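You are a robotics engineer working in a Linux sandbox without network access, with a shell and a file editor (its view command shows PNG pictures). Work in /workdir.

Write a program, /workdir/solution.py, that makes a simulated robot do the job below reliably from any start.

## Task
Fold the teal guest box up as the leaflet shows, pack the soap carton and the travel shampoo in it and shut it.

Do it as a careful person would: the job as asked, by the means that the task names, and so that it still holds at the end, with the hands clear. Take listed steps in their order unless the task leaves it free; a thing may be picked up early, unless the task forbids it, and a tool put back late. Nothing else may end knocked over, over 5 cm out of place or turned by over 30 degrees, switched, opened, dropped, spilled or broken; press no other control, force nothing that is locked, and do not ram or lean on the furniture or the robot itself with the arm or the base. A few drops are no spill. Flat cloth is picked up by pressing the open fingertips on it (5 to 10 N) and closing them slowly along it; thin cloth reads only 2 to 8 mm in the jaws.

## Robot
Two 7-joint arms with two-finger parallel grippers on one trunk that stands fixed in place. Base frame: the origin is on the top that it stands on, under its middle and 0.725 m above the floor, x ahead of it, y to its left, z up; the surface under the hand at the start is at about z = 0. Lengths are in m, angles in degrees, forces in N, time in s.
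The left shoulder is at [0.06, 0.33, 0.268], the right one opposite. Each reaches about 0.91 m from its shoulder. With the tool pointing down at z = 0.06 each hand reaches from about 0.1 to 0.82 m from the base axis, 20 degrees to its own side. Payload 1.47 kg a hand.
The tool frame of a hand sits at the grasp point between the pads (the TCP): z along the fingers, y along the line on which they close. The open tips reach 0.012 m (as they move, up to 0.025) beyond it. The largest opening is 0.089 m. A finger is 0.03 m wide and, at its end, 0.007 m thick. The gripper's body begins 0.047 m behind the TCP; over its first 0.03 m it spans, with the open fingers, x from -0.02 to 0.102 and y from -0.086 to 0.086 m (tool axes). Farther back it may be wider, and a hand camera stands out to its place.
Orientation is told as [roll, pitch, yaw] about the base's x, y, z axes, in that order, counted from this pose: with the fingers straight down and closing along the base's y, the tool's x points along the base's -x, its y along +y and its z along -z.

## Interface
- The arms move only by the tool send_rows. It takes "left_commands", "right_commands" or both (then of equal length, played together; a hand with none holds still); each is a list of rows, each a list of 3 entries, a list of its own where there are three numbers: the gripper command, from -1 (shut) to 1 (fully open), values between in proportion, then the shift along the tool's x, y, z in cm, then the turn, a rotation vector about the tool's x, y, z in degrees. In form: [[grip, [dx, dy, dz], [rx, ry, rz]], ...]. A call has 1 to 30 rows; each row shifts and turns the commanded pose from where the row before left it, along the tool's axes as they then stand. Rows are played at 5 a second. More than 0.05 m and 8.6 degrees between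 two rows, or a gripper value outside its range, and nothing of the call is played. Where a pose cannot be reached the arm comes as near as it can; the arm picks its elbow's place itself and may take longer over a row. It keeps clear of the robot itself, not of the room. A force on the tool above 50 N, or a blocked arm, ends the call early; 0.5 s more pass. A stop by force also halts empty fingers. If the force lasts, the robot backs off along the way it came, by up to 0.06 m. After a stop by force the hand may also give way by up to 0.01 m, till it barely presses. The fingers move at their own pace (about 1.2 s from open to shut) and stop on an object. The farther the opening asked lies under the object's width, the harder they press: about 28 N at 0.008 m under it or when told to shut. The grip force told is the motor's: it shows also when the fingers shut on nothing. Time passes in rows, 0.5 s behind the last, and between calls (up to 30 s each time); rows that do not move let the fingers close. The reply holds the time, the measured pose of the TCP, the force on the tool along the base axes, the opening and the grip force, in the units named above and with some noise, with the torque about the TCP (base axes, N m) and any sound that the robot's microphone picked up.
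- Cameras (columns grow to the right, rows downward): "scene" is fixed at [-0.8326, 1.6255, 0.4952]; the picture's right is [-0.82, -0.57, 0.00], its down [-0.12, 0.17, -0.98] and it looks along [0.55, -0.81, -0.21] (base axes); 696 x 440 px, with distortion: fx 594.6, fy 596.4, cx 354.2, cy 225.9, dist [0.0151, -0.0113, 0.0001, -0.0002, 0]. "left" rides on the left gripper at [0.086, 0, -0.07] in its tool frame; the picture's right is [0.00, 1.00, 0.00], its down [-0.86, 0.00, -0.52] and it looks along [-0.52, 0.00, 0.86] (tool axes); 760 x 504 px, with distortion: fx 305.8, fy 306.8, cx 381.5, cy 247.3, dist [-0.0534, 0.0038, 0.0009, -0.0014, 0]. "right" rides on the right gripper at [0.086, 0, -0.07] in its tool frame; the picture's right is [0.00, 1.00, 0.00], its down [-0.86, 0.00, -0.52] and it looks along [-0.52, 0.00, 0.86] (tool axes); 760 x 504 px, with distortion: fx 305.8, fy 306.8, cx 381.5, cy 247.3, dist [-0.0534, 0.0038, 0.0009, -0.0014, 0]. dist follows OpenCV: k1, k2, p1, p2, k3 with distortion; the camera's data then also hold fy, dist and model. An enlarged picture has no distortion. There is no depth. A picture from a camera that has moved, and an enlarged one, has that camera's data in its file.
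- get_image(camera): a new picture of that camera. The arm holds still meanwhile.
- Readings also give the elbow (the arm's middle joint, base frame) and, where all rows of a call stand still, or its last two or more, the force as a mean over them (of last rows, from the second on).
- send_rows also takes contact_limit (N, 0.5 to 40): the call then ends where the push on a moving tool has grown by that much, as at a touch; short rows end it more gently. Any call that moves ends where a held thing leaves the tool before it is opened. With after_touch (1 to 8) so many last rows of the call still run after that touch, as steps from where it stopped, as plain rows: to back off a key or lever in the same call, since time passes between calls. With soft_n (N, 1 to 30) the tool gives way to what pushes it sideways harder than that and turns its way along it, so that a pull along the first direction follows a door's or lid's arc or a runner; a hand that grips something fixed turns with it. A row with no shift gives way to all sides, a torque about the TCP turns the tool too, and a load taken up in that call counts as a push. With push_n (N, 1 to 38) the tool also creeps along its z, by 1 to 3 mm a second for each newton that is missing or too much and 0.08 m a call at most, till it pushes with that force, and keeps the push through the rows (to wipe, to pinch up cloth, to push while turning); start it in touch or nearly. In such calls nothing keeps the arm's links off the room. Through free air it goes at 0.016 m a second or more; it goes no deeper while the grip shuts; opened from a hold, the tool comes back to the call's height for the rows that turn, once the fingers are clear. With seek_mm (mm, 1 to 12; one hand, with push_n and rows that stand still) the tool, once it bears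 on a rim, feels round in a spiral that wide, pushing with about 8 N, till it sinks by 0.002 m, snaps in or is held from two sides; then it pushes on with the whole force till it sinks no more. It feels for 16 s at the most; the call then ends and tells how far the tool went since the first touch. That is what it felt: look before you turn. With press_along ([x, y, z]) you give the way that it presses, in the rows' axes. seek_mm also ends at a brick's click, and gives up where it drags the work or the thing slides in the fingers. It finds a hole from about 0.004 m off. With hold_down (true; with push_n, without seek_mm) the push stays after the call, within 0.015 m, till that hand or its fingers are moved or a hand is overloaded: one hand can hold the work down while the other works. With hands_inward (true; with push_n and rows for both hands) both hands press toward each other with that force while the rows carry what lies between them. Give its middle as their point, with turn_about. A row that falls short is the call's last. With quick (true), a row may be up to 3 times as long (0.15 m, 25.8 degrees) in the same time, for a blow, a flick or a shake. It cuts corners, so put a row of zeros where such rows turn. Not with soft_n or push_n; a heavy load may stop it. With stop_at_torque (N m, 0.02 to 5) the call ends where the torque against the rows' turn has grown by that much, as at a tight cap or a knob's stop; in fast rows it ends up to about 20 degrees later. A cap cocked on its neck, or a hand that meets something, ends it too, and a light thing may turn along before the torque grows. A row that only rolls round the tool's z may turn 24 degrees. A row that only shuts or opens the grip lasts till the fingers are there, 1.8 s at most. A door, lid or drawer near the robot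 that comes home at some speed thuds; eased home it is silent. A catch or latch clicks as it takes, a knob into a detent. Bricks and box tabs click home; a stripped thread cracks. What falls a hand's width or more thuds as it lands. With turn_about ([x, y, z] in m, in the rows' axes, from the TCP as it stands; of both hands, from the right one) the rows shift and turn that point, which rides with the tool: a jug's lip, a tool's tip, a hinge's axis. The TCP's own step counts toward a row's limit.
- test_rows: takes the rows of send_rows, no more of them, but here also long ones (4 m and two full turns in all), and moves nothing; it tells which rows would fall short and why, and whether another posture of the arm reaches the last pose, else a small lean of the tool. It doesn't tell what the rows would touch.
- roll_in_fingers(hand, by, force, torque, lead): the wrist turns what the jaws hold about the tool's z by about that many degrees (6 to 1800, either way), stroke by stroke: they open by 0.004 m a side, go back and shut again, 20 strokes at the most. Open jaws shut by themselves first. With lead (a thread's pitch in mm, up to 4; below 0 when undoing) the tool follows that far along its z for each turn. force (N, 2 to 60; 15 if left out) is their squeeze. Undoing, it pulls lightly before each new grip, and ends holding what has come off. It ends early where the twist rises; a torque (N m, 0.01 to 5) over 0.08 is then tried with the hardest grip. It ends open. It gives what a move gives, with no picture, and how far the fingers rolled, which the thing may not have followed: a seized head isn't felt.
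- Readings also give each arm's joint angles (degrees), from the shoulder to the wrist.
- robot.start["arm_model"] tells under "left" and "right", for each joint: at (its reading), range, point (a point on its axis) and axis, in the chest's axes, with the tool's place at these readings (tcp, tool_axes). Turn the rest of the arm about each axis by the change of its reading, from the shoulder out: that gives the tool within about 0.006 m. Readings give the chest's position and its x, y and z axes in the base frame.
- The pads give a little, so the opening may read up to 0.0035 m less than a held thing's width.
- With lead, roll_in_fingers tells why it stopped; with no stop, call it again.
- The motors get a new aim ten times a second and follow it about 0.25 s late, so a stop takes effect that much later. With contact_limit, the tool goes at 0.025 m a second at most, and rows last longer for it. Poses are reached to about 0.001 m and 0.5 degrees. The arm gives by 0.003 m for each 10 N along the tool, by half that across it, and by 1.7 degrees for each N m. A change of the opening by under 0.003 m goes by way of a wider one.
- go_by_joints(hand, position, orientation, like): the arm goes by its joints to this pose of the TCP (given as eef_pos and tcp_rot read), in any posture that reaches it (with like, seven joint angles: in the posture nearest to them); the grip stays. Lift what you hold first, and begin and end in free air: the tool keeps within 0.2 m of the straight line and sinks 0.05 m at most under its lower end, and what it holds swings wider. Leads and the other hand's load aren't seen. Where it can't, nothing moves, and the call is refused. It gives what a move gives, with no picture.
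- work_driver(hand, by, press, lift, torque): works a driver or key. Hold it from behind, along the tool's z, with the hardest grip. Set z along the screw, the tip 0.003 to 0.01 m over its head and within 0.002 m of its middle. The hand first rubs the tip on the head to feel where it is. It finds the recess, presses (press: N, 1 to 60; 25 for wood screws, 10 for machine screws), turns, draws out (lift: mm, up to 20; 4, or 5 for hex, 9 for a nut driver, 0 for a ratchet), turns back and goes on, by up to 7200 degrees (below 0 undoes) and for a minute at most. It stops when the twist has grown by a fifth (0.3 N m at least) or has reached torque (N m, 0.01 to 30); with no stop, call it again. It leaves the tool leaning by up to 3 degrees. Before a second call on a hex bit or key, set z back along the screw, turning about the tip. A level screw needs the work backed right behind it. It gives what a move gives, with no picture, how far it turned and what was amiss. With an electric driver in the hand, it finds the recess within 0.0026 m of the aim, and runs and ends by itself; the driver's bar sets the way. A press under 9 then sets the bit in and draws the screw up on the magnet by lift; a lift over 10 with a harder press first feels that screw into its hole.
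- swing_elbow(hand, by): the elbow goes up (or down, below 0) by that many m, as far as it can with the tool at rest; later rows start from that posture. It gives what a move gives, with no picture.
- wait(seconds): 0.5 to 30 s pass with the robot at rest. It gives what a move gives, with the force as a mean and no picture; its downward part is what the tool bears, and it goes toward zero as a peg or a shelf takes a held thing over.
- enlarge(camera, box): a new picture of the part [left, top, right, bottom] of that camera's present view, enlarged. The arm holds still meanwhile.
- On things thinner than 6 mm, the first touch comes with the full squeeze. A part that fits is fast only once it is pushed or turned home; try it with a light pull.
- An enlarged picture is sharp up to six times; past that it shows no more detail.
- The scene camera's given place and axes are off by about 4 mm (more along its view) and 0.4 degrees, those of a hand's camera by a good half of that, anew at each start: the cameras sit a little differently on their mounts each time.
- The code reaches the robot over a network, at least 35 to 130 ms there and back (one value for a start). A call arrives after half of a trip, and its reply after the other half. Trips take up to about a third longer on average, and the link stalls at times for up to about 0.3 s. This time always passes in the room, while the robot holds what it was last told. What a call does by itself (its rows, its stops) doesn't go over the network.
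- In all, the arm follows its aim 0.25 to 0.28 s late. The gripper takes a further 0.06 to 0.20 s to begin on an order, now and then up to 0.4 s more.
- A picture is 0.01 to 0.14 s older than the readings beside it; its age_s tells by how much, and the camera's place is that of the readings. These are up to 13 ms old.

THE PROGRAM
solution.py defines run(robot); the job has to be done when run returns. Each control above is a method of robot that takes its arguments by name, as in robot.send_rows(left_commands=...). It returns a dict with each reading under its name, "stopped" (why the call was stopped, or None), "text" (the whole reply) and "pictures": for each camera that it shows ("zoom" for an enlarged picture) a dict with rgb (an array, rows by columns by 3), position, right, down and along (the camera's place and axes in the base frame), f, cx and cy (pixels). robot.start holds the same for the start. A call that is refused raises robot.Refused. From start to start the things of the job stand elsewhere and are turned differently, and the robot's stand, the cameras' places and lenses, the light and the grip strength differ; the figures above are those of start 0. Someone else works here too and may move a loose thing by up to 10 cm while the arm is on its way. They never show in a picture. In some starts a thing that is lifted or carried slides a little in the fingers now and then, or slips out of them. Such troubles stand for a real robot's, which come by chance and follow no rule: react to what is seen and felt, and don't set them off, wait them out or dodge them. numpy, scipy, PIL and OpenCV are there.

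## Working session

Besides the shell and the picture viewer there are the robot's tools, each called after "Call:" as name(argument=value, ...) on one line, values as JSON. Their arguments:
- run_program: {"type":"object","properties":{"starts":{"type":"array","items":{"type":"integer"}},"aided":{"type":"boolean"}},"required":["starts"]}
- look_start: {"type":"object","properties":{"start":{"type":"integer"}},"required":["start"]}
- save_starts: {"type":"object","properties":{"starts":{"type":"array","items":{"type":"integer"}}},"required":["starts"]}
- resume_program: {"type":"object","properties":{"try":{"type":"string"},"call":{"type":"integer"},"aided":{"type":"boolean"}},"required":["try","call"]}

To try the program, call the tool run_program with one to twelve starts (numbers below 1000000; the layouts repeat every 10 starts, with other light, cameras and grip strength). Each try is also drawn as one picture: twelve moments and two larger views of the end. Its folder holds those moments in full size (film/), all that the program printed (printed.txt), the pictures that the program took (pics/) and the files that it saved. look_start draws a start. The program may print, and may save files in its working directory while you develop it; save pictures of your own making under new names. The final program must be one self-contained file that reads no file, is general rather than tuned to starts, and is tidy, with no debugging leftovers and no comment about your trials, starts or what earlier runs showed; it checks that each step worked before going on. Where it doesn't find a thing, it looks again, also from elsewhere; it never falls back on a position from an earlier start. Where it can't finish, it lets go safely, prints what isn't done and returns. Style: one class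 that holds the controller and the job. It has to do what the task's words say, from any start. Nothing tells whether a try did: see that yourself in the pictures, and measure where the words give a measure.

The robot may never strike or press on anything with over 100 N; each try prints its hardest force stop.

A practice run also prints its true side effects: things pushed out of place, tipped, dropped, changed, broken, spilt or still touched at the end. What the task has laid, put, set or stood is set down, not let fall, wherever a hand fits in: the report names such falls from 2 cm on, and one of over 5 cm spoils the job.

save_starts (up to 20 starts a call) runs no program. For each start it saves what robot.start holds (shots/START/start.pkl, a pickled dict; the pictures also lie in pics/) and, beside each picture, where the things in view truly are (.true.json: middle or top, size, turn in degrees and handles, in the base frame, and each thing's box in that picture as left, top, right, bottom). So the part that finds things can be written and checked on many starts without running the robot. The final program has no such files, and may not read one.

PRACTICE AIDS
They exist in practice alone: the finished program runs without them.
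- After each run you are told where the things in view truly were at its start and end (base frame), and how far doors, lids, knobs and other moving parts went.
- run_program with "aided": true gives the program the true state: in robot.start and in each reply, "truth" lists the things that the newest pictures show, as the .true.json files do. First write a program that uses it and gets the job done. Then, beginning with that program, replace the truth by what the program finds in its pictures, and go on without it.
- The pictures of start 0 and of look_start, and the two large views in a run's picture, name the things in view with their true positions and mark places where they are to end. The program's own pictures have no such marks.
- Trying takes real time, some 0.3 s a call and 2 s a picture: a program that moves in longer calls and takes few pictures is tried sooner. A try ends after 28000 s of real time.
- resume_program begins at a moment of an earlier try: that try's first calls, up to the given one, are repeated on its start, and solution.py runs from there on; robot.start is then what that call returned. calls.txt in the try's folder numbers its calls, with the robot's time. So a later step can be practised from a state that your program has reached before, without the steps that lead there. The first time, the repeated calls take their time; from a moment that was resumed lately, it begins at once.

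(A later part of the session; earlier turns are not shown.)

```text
truly, parts that move: teal guest box left front ear turns from 90 (shut) to 0 (open) degrees: -0 at the start, -71.4 to 168.3 on the way, 89.5 at the end; teal guest box front wall turns from 90 (shut) to 0 (open) degrees: 0 at the start, 0 to 161.5 on the way, 87.5 at the end; teal guest box right front ear turns from 90 (shut) to 0 (open) degrees: -0 at the start, -71.4 to 167.1 on the way, 89.5 at the end; teal guest box left outer wall turns from 90 (shut) to 0 (open) degrees: 0 at the start, 0 to 90.5 on the way, 89.5 at the end; teal guest box left wall top turns from 90 (shut) to 0 (open) degrees: -0 at the start, -3.6 to 99.9 on the way, 88.8 at the end; teal guest box left inner wall turns from 90 (shut) to 0 (open) degrees: -0 at the start, -0 to 106.2 on the way, 90.4 at the end; teal guest box right wall top turns from 90 (shut) to 0 (open) degrees: -0 at the start, -3.3 to 100 on the way, 89.1 at the end; teal guest box right inner wall turns from 90 (shut) to 0 (open) degrees: -0 at the start, -0 to 105.1 on the way, 90.2 at the end
[237 429s] stroke_down<roll_side<lock_side l p=[0.  4.4, 22.9] w=7.0 j=[ 34  -2  13 156   0  25  45]  heard: click, click
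[256 471s] stroke_down<roll_side<lock_side r p=[ 0 =6.6 O=[-1  0 12] j=[ 13  -2  33 157   2  25  46]  heard: click, click
forced soap right 0.0 0
Looking again: the soap has slipped from the fingers.
forced shampoo left 0.04 4
Looking again: the shampoo has slipped from the fingers.
The box is folded, packed and shut.

start 708: the program ran to its end; ended at 815 s after 460 calls; force stops 0; side effects: gb shampoo was dropped, not set down; travel shampoo was let fall 6 cm into its place; picture: runs/050_start708/film.png
truly, at the start (base frame, m): teal guest box middle [0.112, -0.145, 0.001], turned -95.0 degrees; teal guest box inside top [0.116, -0.146, 0.002], turned -95.0 degrees; travel shampoo middle [0.197, -0.367, 0.011], turned 52.0 degrees; leaflet middle [0.514, -0.021, 0.133], turned -83.0 degrees; teal guest box left lid wing middle [0.296, -0.057, 0.001], turned to 0.0 degrees (shut 90.0, open 0.0); teal guest box tuck flap middle [0.368, -0.169, 0.001], turned to -0.0 degrees (shut 90.0, open 0.0); teal guest box lid middle [0.285, -0.161, 0.001], turned to -0.0 degrees (shut 90.0, open 0.0); teal guest box left back ear middle [0.208, -0.039, 0.001], turned to 0.0 degrees (shut 90.0, open 0.0); teal guest box back wall middle [0.199, -0.153, 0.001], turned to -0.0 degrees (shut 90.0, open 0.0); teal guest box right lid wing middle [0.277, -0.265, 0.001], turned to 0.0 degrees (shut 90.0, open 0.0); teal guest box left inner wall middle [0.128, 0.036, 0.001], turned to 0.0 degrees (shut 90.0, open 0.0); teal guest box left wall top middle [0.125, 0.006, 0.001], turned to 0.0 degrees (shut 90.0, open 0.0); teal guest box left outer wall middle [0.123, -0.026, 0.001], turned to -0.0 degrees (shut 90.0, open 0.0)
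truly, at the end (base frame, m): teal guest box middle [0.269, -0.114, 0.001], turned 4.0 degrees; soap carton middle [0.316, -0.112, 0.014], turned -77.0 degrees; teal guest box lid middle [0.269, -0.111, 0.057], turned to 94.1 degrees (shut 90.0, open 0.0); teal guest box back wall middle [0.265, -0.055, 0.03], turned to 87.9 degrees (shut 90.0, open 0.0); teal guest box right wall top middle [0.358, -0.108, 0.059], turned to 87.9 degrees (shut 90.0, open 0.0); teal guest box front wall middle [0.274, -0.174, 0.03], turned to 87.6 degrees (shut 90.0, open 0.0); teal guest box tuck flap middle [0.274, -0.169, 0.029], turned to 85.1 degrees (shut 90.0, open 0.0); teal guest box right back ear middle [0.355, -0.074, 0.029], turned to 89.5 degrees (shut 90.0, open 0.0); teal guest box right lid wing middle [0.351, -0.106, 0.035], turned to 90.9 degrees (shut 90.0, open 0.0); teal guest box right inner wall middle [0.355, -0.108, 0.031], turned to 91.4 degrees (shut 90.0, open 0.0); teal guest box right outer wall middle [0.36, -0.107, 0.03], turned to 89.5 degrees (shut 90.0, open 0.0); teal guest box left wall top middle [0.181, -0.121, 0.059], turned to 89.2 degrees (shut 90.0, open 0.0); teal guest box left lid wing middle [0.187, -0.119, 0.035], turned to 90.2 degrees (shut 90.0, open 0.0); teal guest box left inner wall middle [0.184, -0.121, 0.031], turned to 90.1 degrees (shut 90.0, open 0.0); teal guest box left outer wall middle [0.179, -0.121, 0.03], turned to 89.5 degrees (shut 90.0, open 0.0); leaflet middle [0.514, -0.021, 0.133], turned -83.0 degrees
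truly, parts that move: teal guest box left lid wing turns from 90 (shut) to 0 (open) degrees: 0 at the start, 0 to 172 on the way, 90.2 at the end; teal guest box tuck flap turns from 90 (shut) to 0 (open) degrees: -0 at the start, -1.3 to 104.4 on the way, 85.1 at the end; teal guest box lid turns from 90 (shut) to 0 (open) degrees: -0 at the start, -49.3 to 94.1 on the way, 94.1 at the end; teal guest box left back ear turns from 90 (shut) to 0 (open) degrees: 0 at the start, 0 to 162.1 on the way, 89.5 at the end; teal guest box back wall turns from 90 (shut) to 0 (open) degrees: -0 at the start, -0.3 to 89.5 on the way, 87.9 at the end; teal guest box right lid wing turns from 90 (shut) to 0 (open) degrees: 0 at the start, 0 to 172 on the way, 90.9 at the end; teal guest box left inner wall turns from 90 (shut) to 0 (open) degrees: 0 at the start, -0.8 to 106.4 on the way, 90.1 at the end; teal guest box left wall top turns from 90 (shut) to 0 (open) degrees: 0 at the start, -3.4 to 99.8 on the way, 89.2 at the end
[287 513s] stroke_down<roll_side<lock_side r p=[ 0 -4.6, 18.1] w=6.4 j=[ 29  -4  14 160   2  24  40]  heard: click, click
[304 554s] stroke_down<roll_side<lock_side l p=[0. =6.3 O=[-1 -2 13] j=[-23   6  70 153 -14  26  60]  heard: click, click
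forced soap left 0.015 4
Looking again: the soap has slipped from the fingers.
forced shampoo right 0.04 -3
Looking again: the shampoo has slipped from the fingers.
The box is folded, packed and shut.

start 709: the program ran to its end; ended at 688 s after 401 calls; force stops 3, the hardest at 50 N; side effects: gb soap was dropped, not set down; soap carton was let fall 6 cm into its place; travel shampoo was let fall 4 cm into its place; picture: runs/050_start709/film.png
truly, at the start (base frame, m): teal guest box middle [0.213, 0.253, 0.001], turned 62.0 degrees; soap carton middle [0.031, -0.117, 0.012], turned -87.0 degrees; teal guest box inside top [0.21, 0.255, 0.002], turned 62.0 degrees; travel shampoo middle [0.007, 0.611, 0.011], turned 127.0 degrees; teal guest box left front ear middle [0.235, 0.112, 0.001], turned to -0.0 degrees (shut 90.0, open 0.0); teal guest box front wall middle [0.29, 0.212, 0.001], turned to 0.0 degrees (shut 90.0, open 0.0); teal guest box right front ear middle [0.343, 0.313, 0.001], turned to -0.0 degrees (shut 90.0, open 0.0); teal guest box left outer wall middle [0.157, 0.148, 0.001], turned to -0.0 degrees (shut 90.0, open 0.0); teal guest box left wall top middle [0.142, 0.12, 0.001], turned to 0.0 degrees (shut 90.0, open 0.0); teal guest box left inner wall middle [0.127, 0.093, 0.001], turned to 0.0 degrees (shut 90.0, open 0.0); teal guest box right lid wing middle [0.108, 0.428, 0.001], turned to 0.0 degrees (shut 90.0, open 0.0)
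truly, at the end (base frame, m): teal guest box middle [0.285, 0.025, 0.001], turned 97.0 degrees; soap carton middle [0.28, 0.054, 0.014], turned 8.0 degrees; teal guest box inside top [0.281, 0.024, 0.002], turned 97.0 degrees; travel shampoo middle [0.297, 0.033, 0.047], turned -1.0 degrees; teal guest box left lid wing middle [0.202, -0.091, 0.105], turned to 0.3 degrees (shut 90.0, open 0.0); teal guest box right wall top middle [0.274, 0.113, 0.059], turned to 88.7 degrees (shut 90.0, open 0.0); teal guest box left wall top middle [0.297, -0.063, 0.059], turned to 88.7 degrees (shut 90.0, open 0.0); teal guest box right lid wing middle [0.175, 0.115, 0.105], turned to -1.5 degrees (shut 90.0, open 0.0); teal guest box right front ear middle [0.309, 0.117, 0.031], turned to 89.5 degrees (shut 90.0, open 0.0); teal guest box tuck flap middle [0.137, 0.005, 0.168], turned to -1.3 degrees (shut 90.0, open 0.0); teal guest box left front ear middle [0.332, -0.059, 0.031], turned to 89.5 degrees (shut 90.0, open 0.0); teal guest box right inner wall middle [0.274, 0.11, 0.031], turned to 90.8 degrees (shut 90.0, open 0.0); teal guest box right outer wall middle [0.274, 0.115, 0.03], turned to 89.5 degrees (shut 90.0, open 0.0); teal guest box lid middle [0.19, 0.012, 0.103], turned to -37.7 degrees (shut 90.0, open 0.0); teal guest box left outer wall middle [0.297, -0.065, 0.03], turned to 89.5 degrees (shut 90.0, open 0.0); teal guest box left inner wall middle [0.297, -0.061, 0.031], turned to 91.5 degrees (shut 90.0, open 0.0)
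truly, parts that move: teal guest box left front ear turns from 90 (shut) to 0 (open) degrees: -0 at the start, -54.4 to 168.8 on the way, 89.5 at the end; teal guest box front wall turns from 90 (shut) to 0 (open) degrees: 0 at the start, 0 to 156.6 on the way, 85.1 at the end; teal guest box right front ear turns from 90 (shut) to 0 (open) degrees: -0 at the start, -54.4 to 171 on the way, 89.5 at the end; teal guest box left outer wall turns from 90 (shut) to 0 (open) degrees: -0 at the start, -0 to 91.7 on the way, 89.5 at the end; teal guest box left wall top turns from 90 (shut) to 0 (open) degrees: 0 at the start, -3.7 to 99.6 on the way, 88.7 at the end; teal guest box left inner wall turns from 90 (shut) to 0 (open) degrees: 0 at the start, -0.3 to 103.1 on the way, 91.5 at the end; teal guest box right lid wing turns from 90 (shut) to 0 (open) degrees: 0 at the start, -1.5 to 0.4 on the way, -1.5 at the end; teal guest box right outer wall turns from 90 (shut) to 0 (open) degrees: -0 at the start, -0.1 to 90.5 on the way, 89.5 at the end
[49 79s] drag<raise_a_handle<repeat l p=[0.193 0.1 86] row 7 (left hand): the force on the tool passed its limit at 50 N 
Looking again: the box does not look as it should.
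[66 101s] drag<raise_a_handle<repeat l p=[0.178 0. 88] row 7 (left hand): the force on the tool passed its limit at 50 N 
[189 290s] touch_down<lever<fold_flap l p=[ 0.288  96] row 5 (left hand): the force on the tool passed its limit at 50 N 
[295 505s] stroke_down<roll_side<lock_side l p=[0.  3.2, 16.5] w=6.1 j=[ 23  -5  21 160   4  24  41]  heard: click, click
[312 546s] stroke_down<roll_side<lock_side r p=[ 0 =6.3 O=[-2  2 16] j=[-22   8  68 152 -18  27  62]  heard: click, click
forced soap left 0.0 0
Looking again: the soap has slipped from the fingers.
forced shampoo left 0.04 4
Looking again: the shampoo has slipped from the fingers.
Stopped: the shampoo is nowhere to be seen. Not done: pack the soap and the shampoo; crease the lid's flaps; shut the lid.

start 710: the program ran to its end; ended at 872 s after 496 calls; force stops 0; side effects: travel shampoo was let fall 5 cm into its place; picture: runs/050_start710/film.png
truly, at the start (base frame, m): teal guest box middle [0.079, 0.174, 0.001], turned -95.0 degrees; soap carton middle [0.087, 0.579, 0.012], turned -83.0 degrees; teal guest box inside top [0.083, 0.173, 0.002], turned -95.0 degrees; travel shampoo middle [0.196, -0.111, 0.011], turned 179.0 degrees; leaflet middle [0.484, 0.3, 0.133], turned -74.0 degrees; teal guest box tuck flap middle [0.335, 0.153, 0.001], turned to -0.0 degrees (shut 90.0, open 0.0); teal guest box right lid wing middle [0.246, 0.056, 0.001], turned to 0.0 degrees (shut 90.0, open 0.0); teal guest box lid middle [0.252, 0.16, 0.001], turned to -0.0 degrees (shut 90.0, open 0.0); teal guest box left lid wing middle [0.262, 0.264, 0.001], turned to 0.0 degrees (shut 90.0, open 0.0); teal guest box right back ear middle [0.155, 0.053, 0.001], turned to 0.0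 degrees (shut 90.0, open 0.0); teal guest box back wall middle [0.166, 0.167, 0.001], turned to -0.0 degrees (shut 90.0, open 0.0); teal guest box left back ear middle [0.173, 0.281, 0.001], turned to 0.0 degrees (shut 90.0, open 0.0)
truly, at the end (base frame, m): teal guest box middle [0.268, 0.133, 0.001], turned 177.0 degrees; teal guest box lid middle [0.268, 0.128, 0.076], turned to 74.4 degrees (shut 90.0, open 0.0); teal guest box tuck flap middle [0.271, 0.187, 0.067], turned to 97.9 degrees (shut 90.0, open 0.0); teal guest box back wall middle [0.265, 0.074, 0.03], turned to 88.8 degrees (shut 90.0, open 0.0); teal guest box left wall top middle [0.357, 0.128, 0.059], turned to 88.6 degrees (shut 90.0, open 0.0); teal guest box left lid wing middle [0.351, 0.132, 0.055], turned to 90.1 degrees (shut 90.0, open 0.0); teal guest box front wall middle [0.271, 0.193, 0.03], turned to 87.7 degrees (shut 90.0, open 0.0); teal guest box left back ear middle [0.355, 0.095, 0.029], turned to 89.5 degrees (shut 90.0, open 0.0); teal guest box left inner wall middle [0.354, 0.129, 0.031], turned to 90.7 degrees (shut 90.0, open 0.0); teal guest box left outer wall middle [0.359, 0.128, 0.03], turned to 89.5 degrees (shut 90.0, open 0.0); teal guest box right wall top middle [0.18, 0.137, 0.059], turned to 85.9 degrees (shut 90.0, open 0.0); teal guest box right lid wing middle [0.186, 0.141, 0.055], turned to 90.4 degrees (shut 90.0, open 0.0); leaflet middle [0.484, 0.3, 0.133], turned -74.0 degrees; teal guest box right inner wall middle [0.183, 0.137, 0.031], turned to 93.4 degrees (shut 90.0, open 0.0); teal guest box right outer wall middle [0.177, 0.138, 0.03], turned to 89.5 degrees (shut 90.0, open 0.0)
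truly, parts that move: teal guest box tuck flap turns from 90 (shut) to 0 (open) degrees: -0 at the start, -1.5 to 105.9 on the way, 97.9 at the end; teal guest box right lid wing turns from 90 (shut) to 0 (open) degrees: 0 at the start, 0 to 172 on the way, 90.4 at the end; teal guest box lid turns from 90 (shut) to 0 (open) degrees: -0 at the start, -49.6 to 75 on the way, 74.4 at the end; teal guest box left lid wing turns from 90 (shut) to 0 (open) degrees: 0 at the start, 0 to 172 on the way, 90.1 at the end; teal guest box right back ear turns from 90 (shut) to 0 (open) degrees: 0 at the start, 0 to 162.9 on the way, 89.5 at the end; teal guest box back wall turns from 90 (shut) to 0 (open) degrees: -0 at the start, -0.2 to 89.6 on the way, 88.8 at the end; teal guest box left back ear turns from 90 (shut) to 0 (open) degrees: 0 at the start, 0 to 165.3 on the way, 89.5 at the end; teal guest box right inner wall turns from 90 (shut) to 0 (open) degrees: 0 at the start, 0 to 103.8 on the way, 93.4 at the end
[299 531s] stroke_down<roll_side<lock_side l p=[0. =6.4 O=[ 0 -3  1] j=[ 36  -4   8 159   1  25  41]  heard: click, click
[318 574s] stroke_down<roll_side<lock_side r p=[ 0 =6.2 O=[ 0  2 12] j=[-15   2  63 154  -6  25  56]  heard: click, click
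forced soap left 0.025 -11
Looking again: the soap has slipped from the fingers.
forced shampoo right 0.0 0
Looking again: the shampoo has slipped from the fingers.
The box is folded, packed and shut.

start 714: the program ran to its end; ended at 780 s after 443 calls; force stops 0; side effects: none; picture: runs/050_start714/film.png
truly, at the start (base frame, m): teal guest box middle [0.18, 0.03, 0.001], turned 27.0 degrees; soap carton middle [0.208, 0.438, 0.012], turned -126.0 degrees; teal guest box inside top [0.178, 0.033, 0.002], turned 27.0 degrees; teal guest box right front ear middle [0.32, 0.004, 0.001], turned to -0.0 degrees (shut 90.0, open 0.0); teal guest box right inner wall middle [0.342, 0.111, 0.001], turned to 0.0 degrees (shut 90.0, open 0.0); teal guest box right wall top middle [0.315, 0.098, 0.001], turned to 0.0 degrees (shut 90.0, open 0.0); teal guest box right outer wall middle [0.287, 0.084, 0.001], turned to -0.0 degrees (shut 90.0, open 0.0); leaflet middle [0.454, 0.299, 0.133], turned -80.0 degrees; teal guest box front wall middle [0.219, -0.048, 0.001], turned to 0.0 degrees (shut 90.0, open 0.0); teal guest box right back ear middle [0.243, 0.158, 0.001], turned to 0.0 degrees (shut 90.0, open 0.0); teal guest box back wall middle [0.14, 0.108, 0.001], turned to -0.0 degrees (shut 90.0, open 0.0); teal guest box right lid wing middle [0.194, 0.234, 0.001], turned to 0.0 degrees (shut 90.0, open 0.0)
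truly, at the end (base frame, m): teal guest box middle [0.274, 0.111, 0.001], turned 176.0 degrees; teal guest box lid middle [0.274, 0.106, 0.057], turned to 95.4 degrees (shut 90.0, open 0.0); teal guest box back wall middle [0.27, 0.051, 0.03], turned to 86.7 degrees (shut 90.0, open 0.0); teal guest box left wall top middle [0.363, 0.104, 0.059], turned to 87.2 degrees (shut 90.0, open 0.0); leaflet middle [0.454, 0.299, 0.133], turned -80.0 degrees; teal guest box front wall middle [0.279, 0.171, 0.03], turned to 87.0 degrees (shut 90.0, open 0.0); teal guest box left back ear middle [0.36, 0.07, 0.03], turned to 89.5 degrees (shut 90.0, open 0.0); teal guest box tuck flap middle [0.278, 0.165, 0.029], turned to 83.7 degrees (shut 90.0, open 0.0); teal guest box left lid wing middle [0.356, 0.102, 0.035], turned to 91.2 degrees (shut 90.0, open 0.0); teal guest box right wall top middle [0.186, 0.117, 0.059], turned to 86.3 degrees (shut 90.0, open 0.0); teal guest box left inner wall middle [0.36, 0.105, 0.031], turned to 92.1 degrees (shut 90.0, open 0.0); teal guest box left outer wall middle [0.365, 0.104, 0.03], turned to 89.5 degrees (shut 90.0, open 0.0); teal guest box right lid wing middle [0.192, 0.114, 0.035], turned to 90.0 degrees (shut 90.0, open 0.0); teal guest box right inner wall middle [0.189, 0.117, 0.031], turned to 93.0 degrees (shut 90.0, open 0.0); teal guest box right outer wall middle [0.184, 0.118, 0.03], turned to 89.5 degrees (shut 90.0, open 0.0)
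truly, parts that move: teal guest box right front ear turns from 90 (shut) to 0 (open) degrees: -0 at the start, -12.5 to 167.4 on the way, 89.5 at the end; teal guest box right inner wall turns from 90 (shut) to 0 (open) degrees: 0 at the start, 0 to 117.7 on the way, 93 at the end; teal guest box right wall top turns from 90 (shut) to 0 (open) degrees: 0 at the start, -3.7 to 93.9 on the way, 86.3 at the end; teal guest box right outer wall turns from 90 (shut) to 0 (open) degrees: -0 at the start, -0.1 to 90.4 on the way, 89.5 at the end; teal guest box front wall turns from 90 (shut) to 0 (open) degrees: 0 at the start, -0.1 to 155.1 on the way, 87 at the end; teal guest box right back ear turns from 90 (shut) to 0 (open) degrees: 0 at the start, 0 to 161.4 on the way, 89.5 at the end; teal guest box back wall turns from 90 (shut) to 0 (open) degrees: -0 at the start, -0 to 89.6 on the way, 86.7 at the end; teal guest box right lid wing turns from 90 (shut) to 0 (open) degrees: 0 at the start, 0 to 172 on the way, 90 at the end
Looking again: the box does not look as it should.
[271 483s] stroke_down<roll_side<lock_side l p=[0. =6.7 O=[ 0 -1  3] j=[ 36  -4   7 160   0  24  42]  heard: click, click
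[289 526s] stroke_down<roll_side<lock_side r p=[ 0 ] w=6.6 O=[0 0 4] j=[-21   7  68 153 -16  26  63]  heard: click, click
Looking again: the soap is not where it was.
forced soap left 0.015 7
Looking again: the soap has slipped from the fingers.
forced shampoo right 0.04 12
Looking again: the shampoo has slipped from the fingers.
The box is folded, packed and shut.
```

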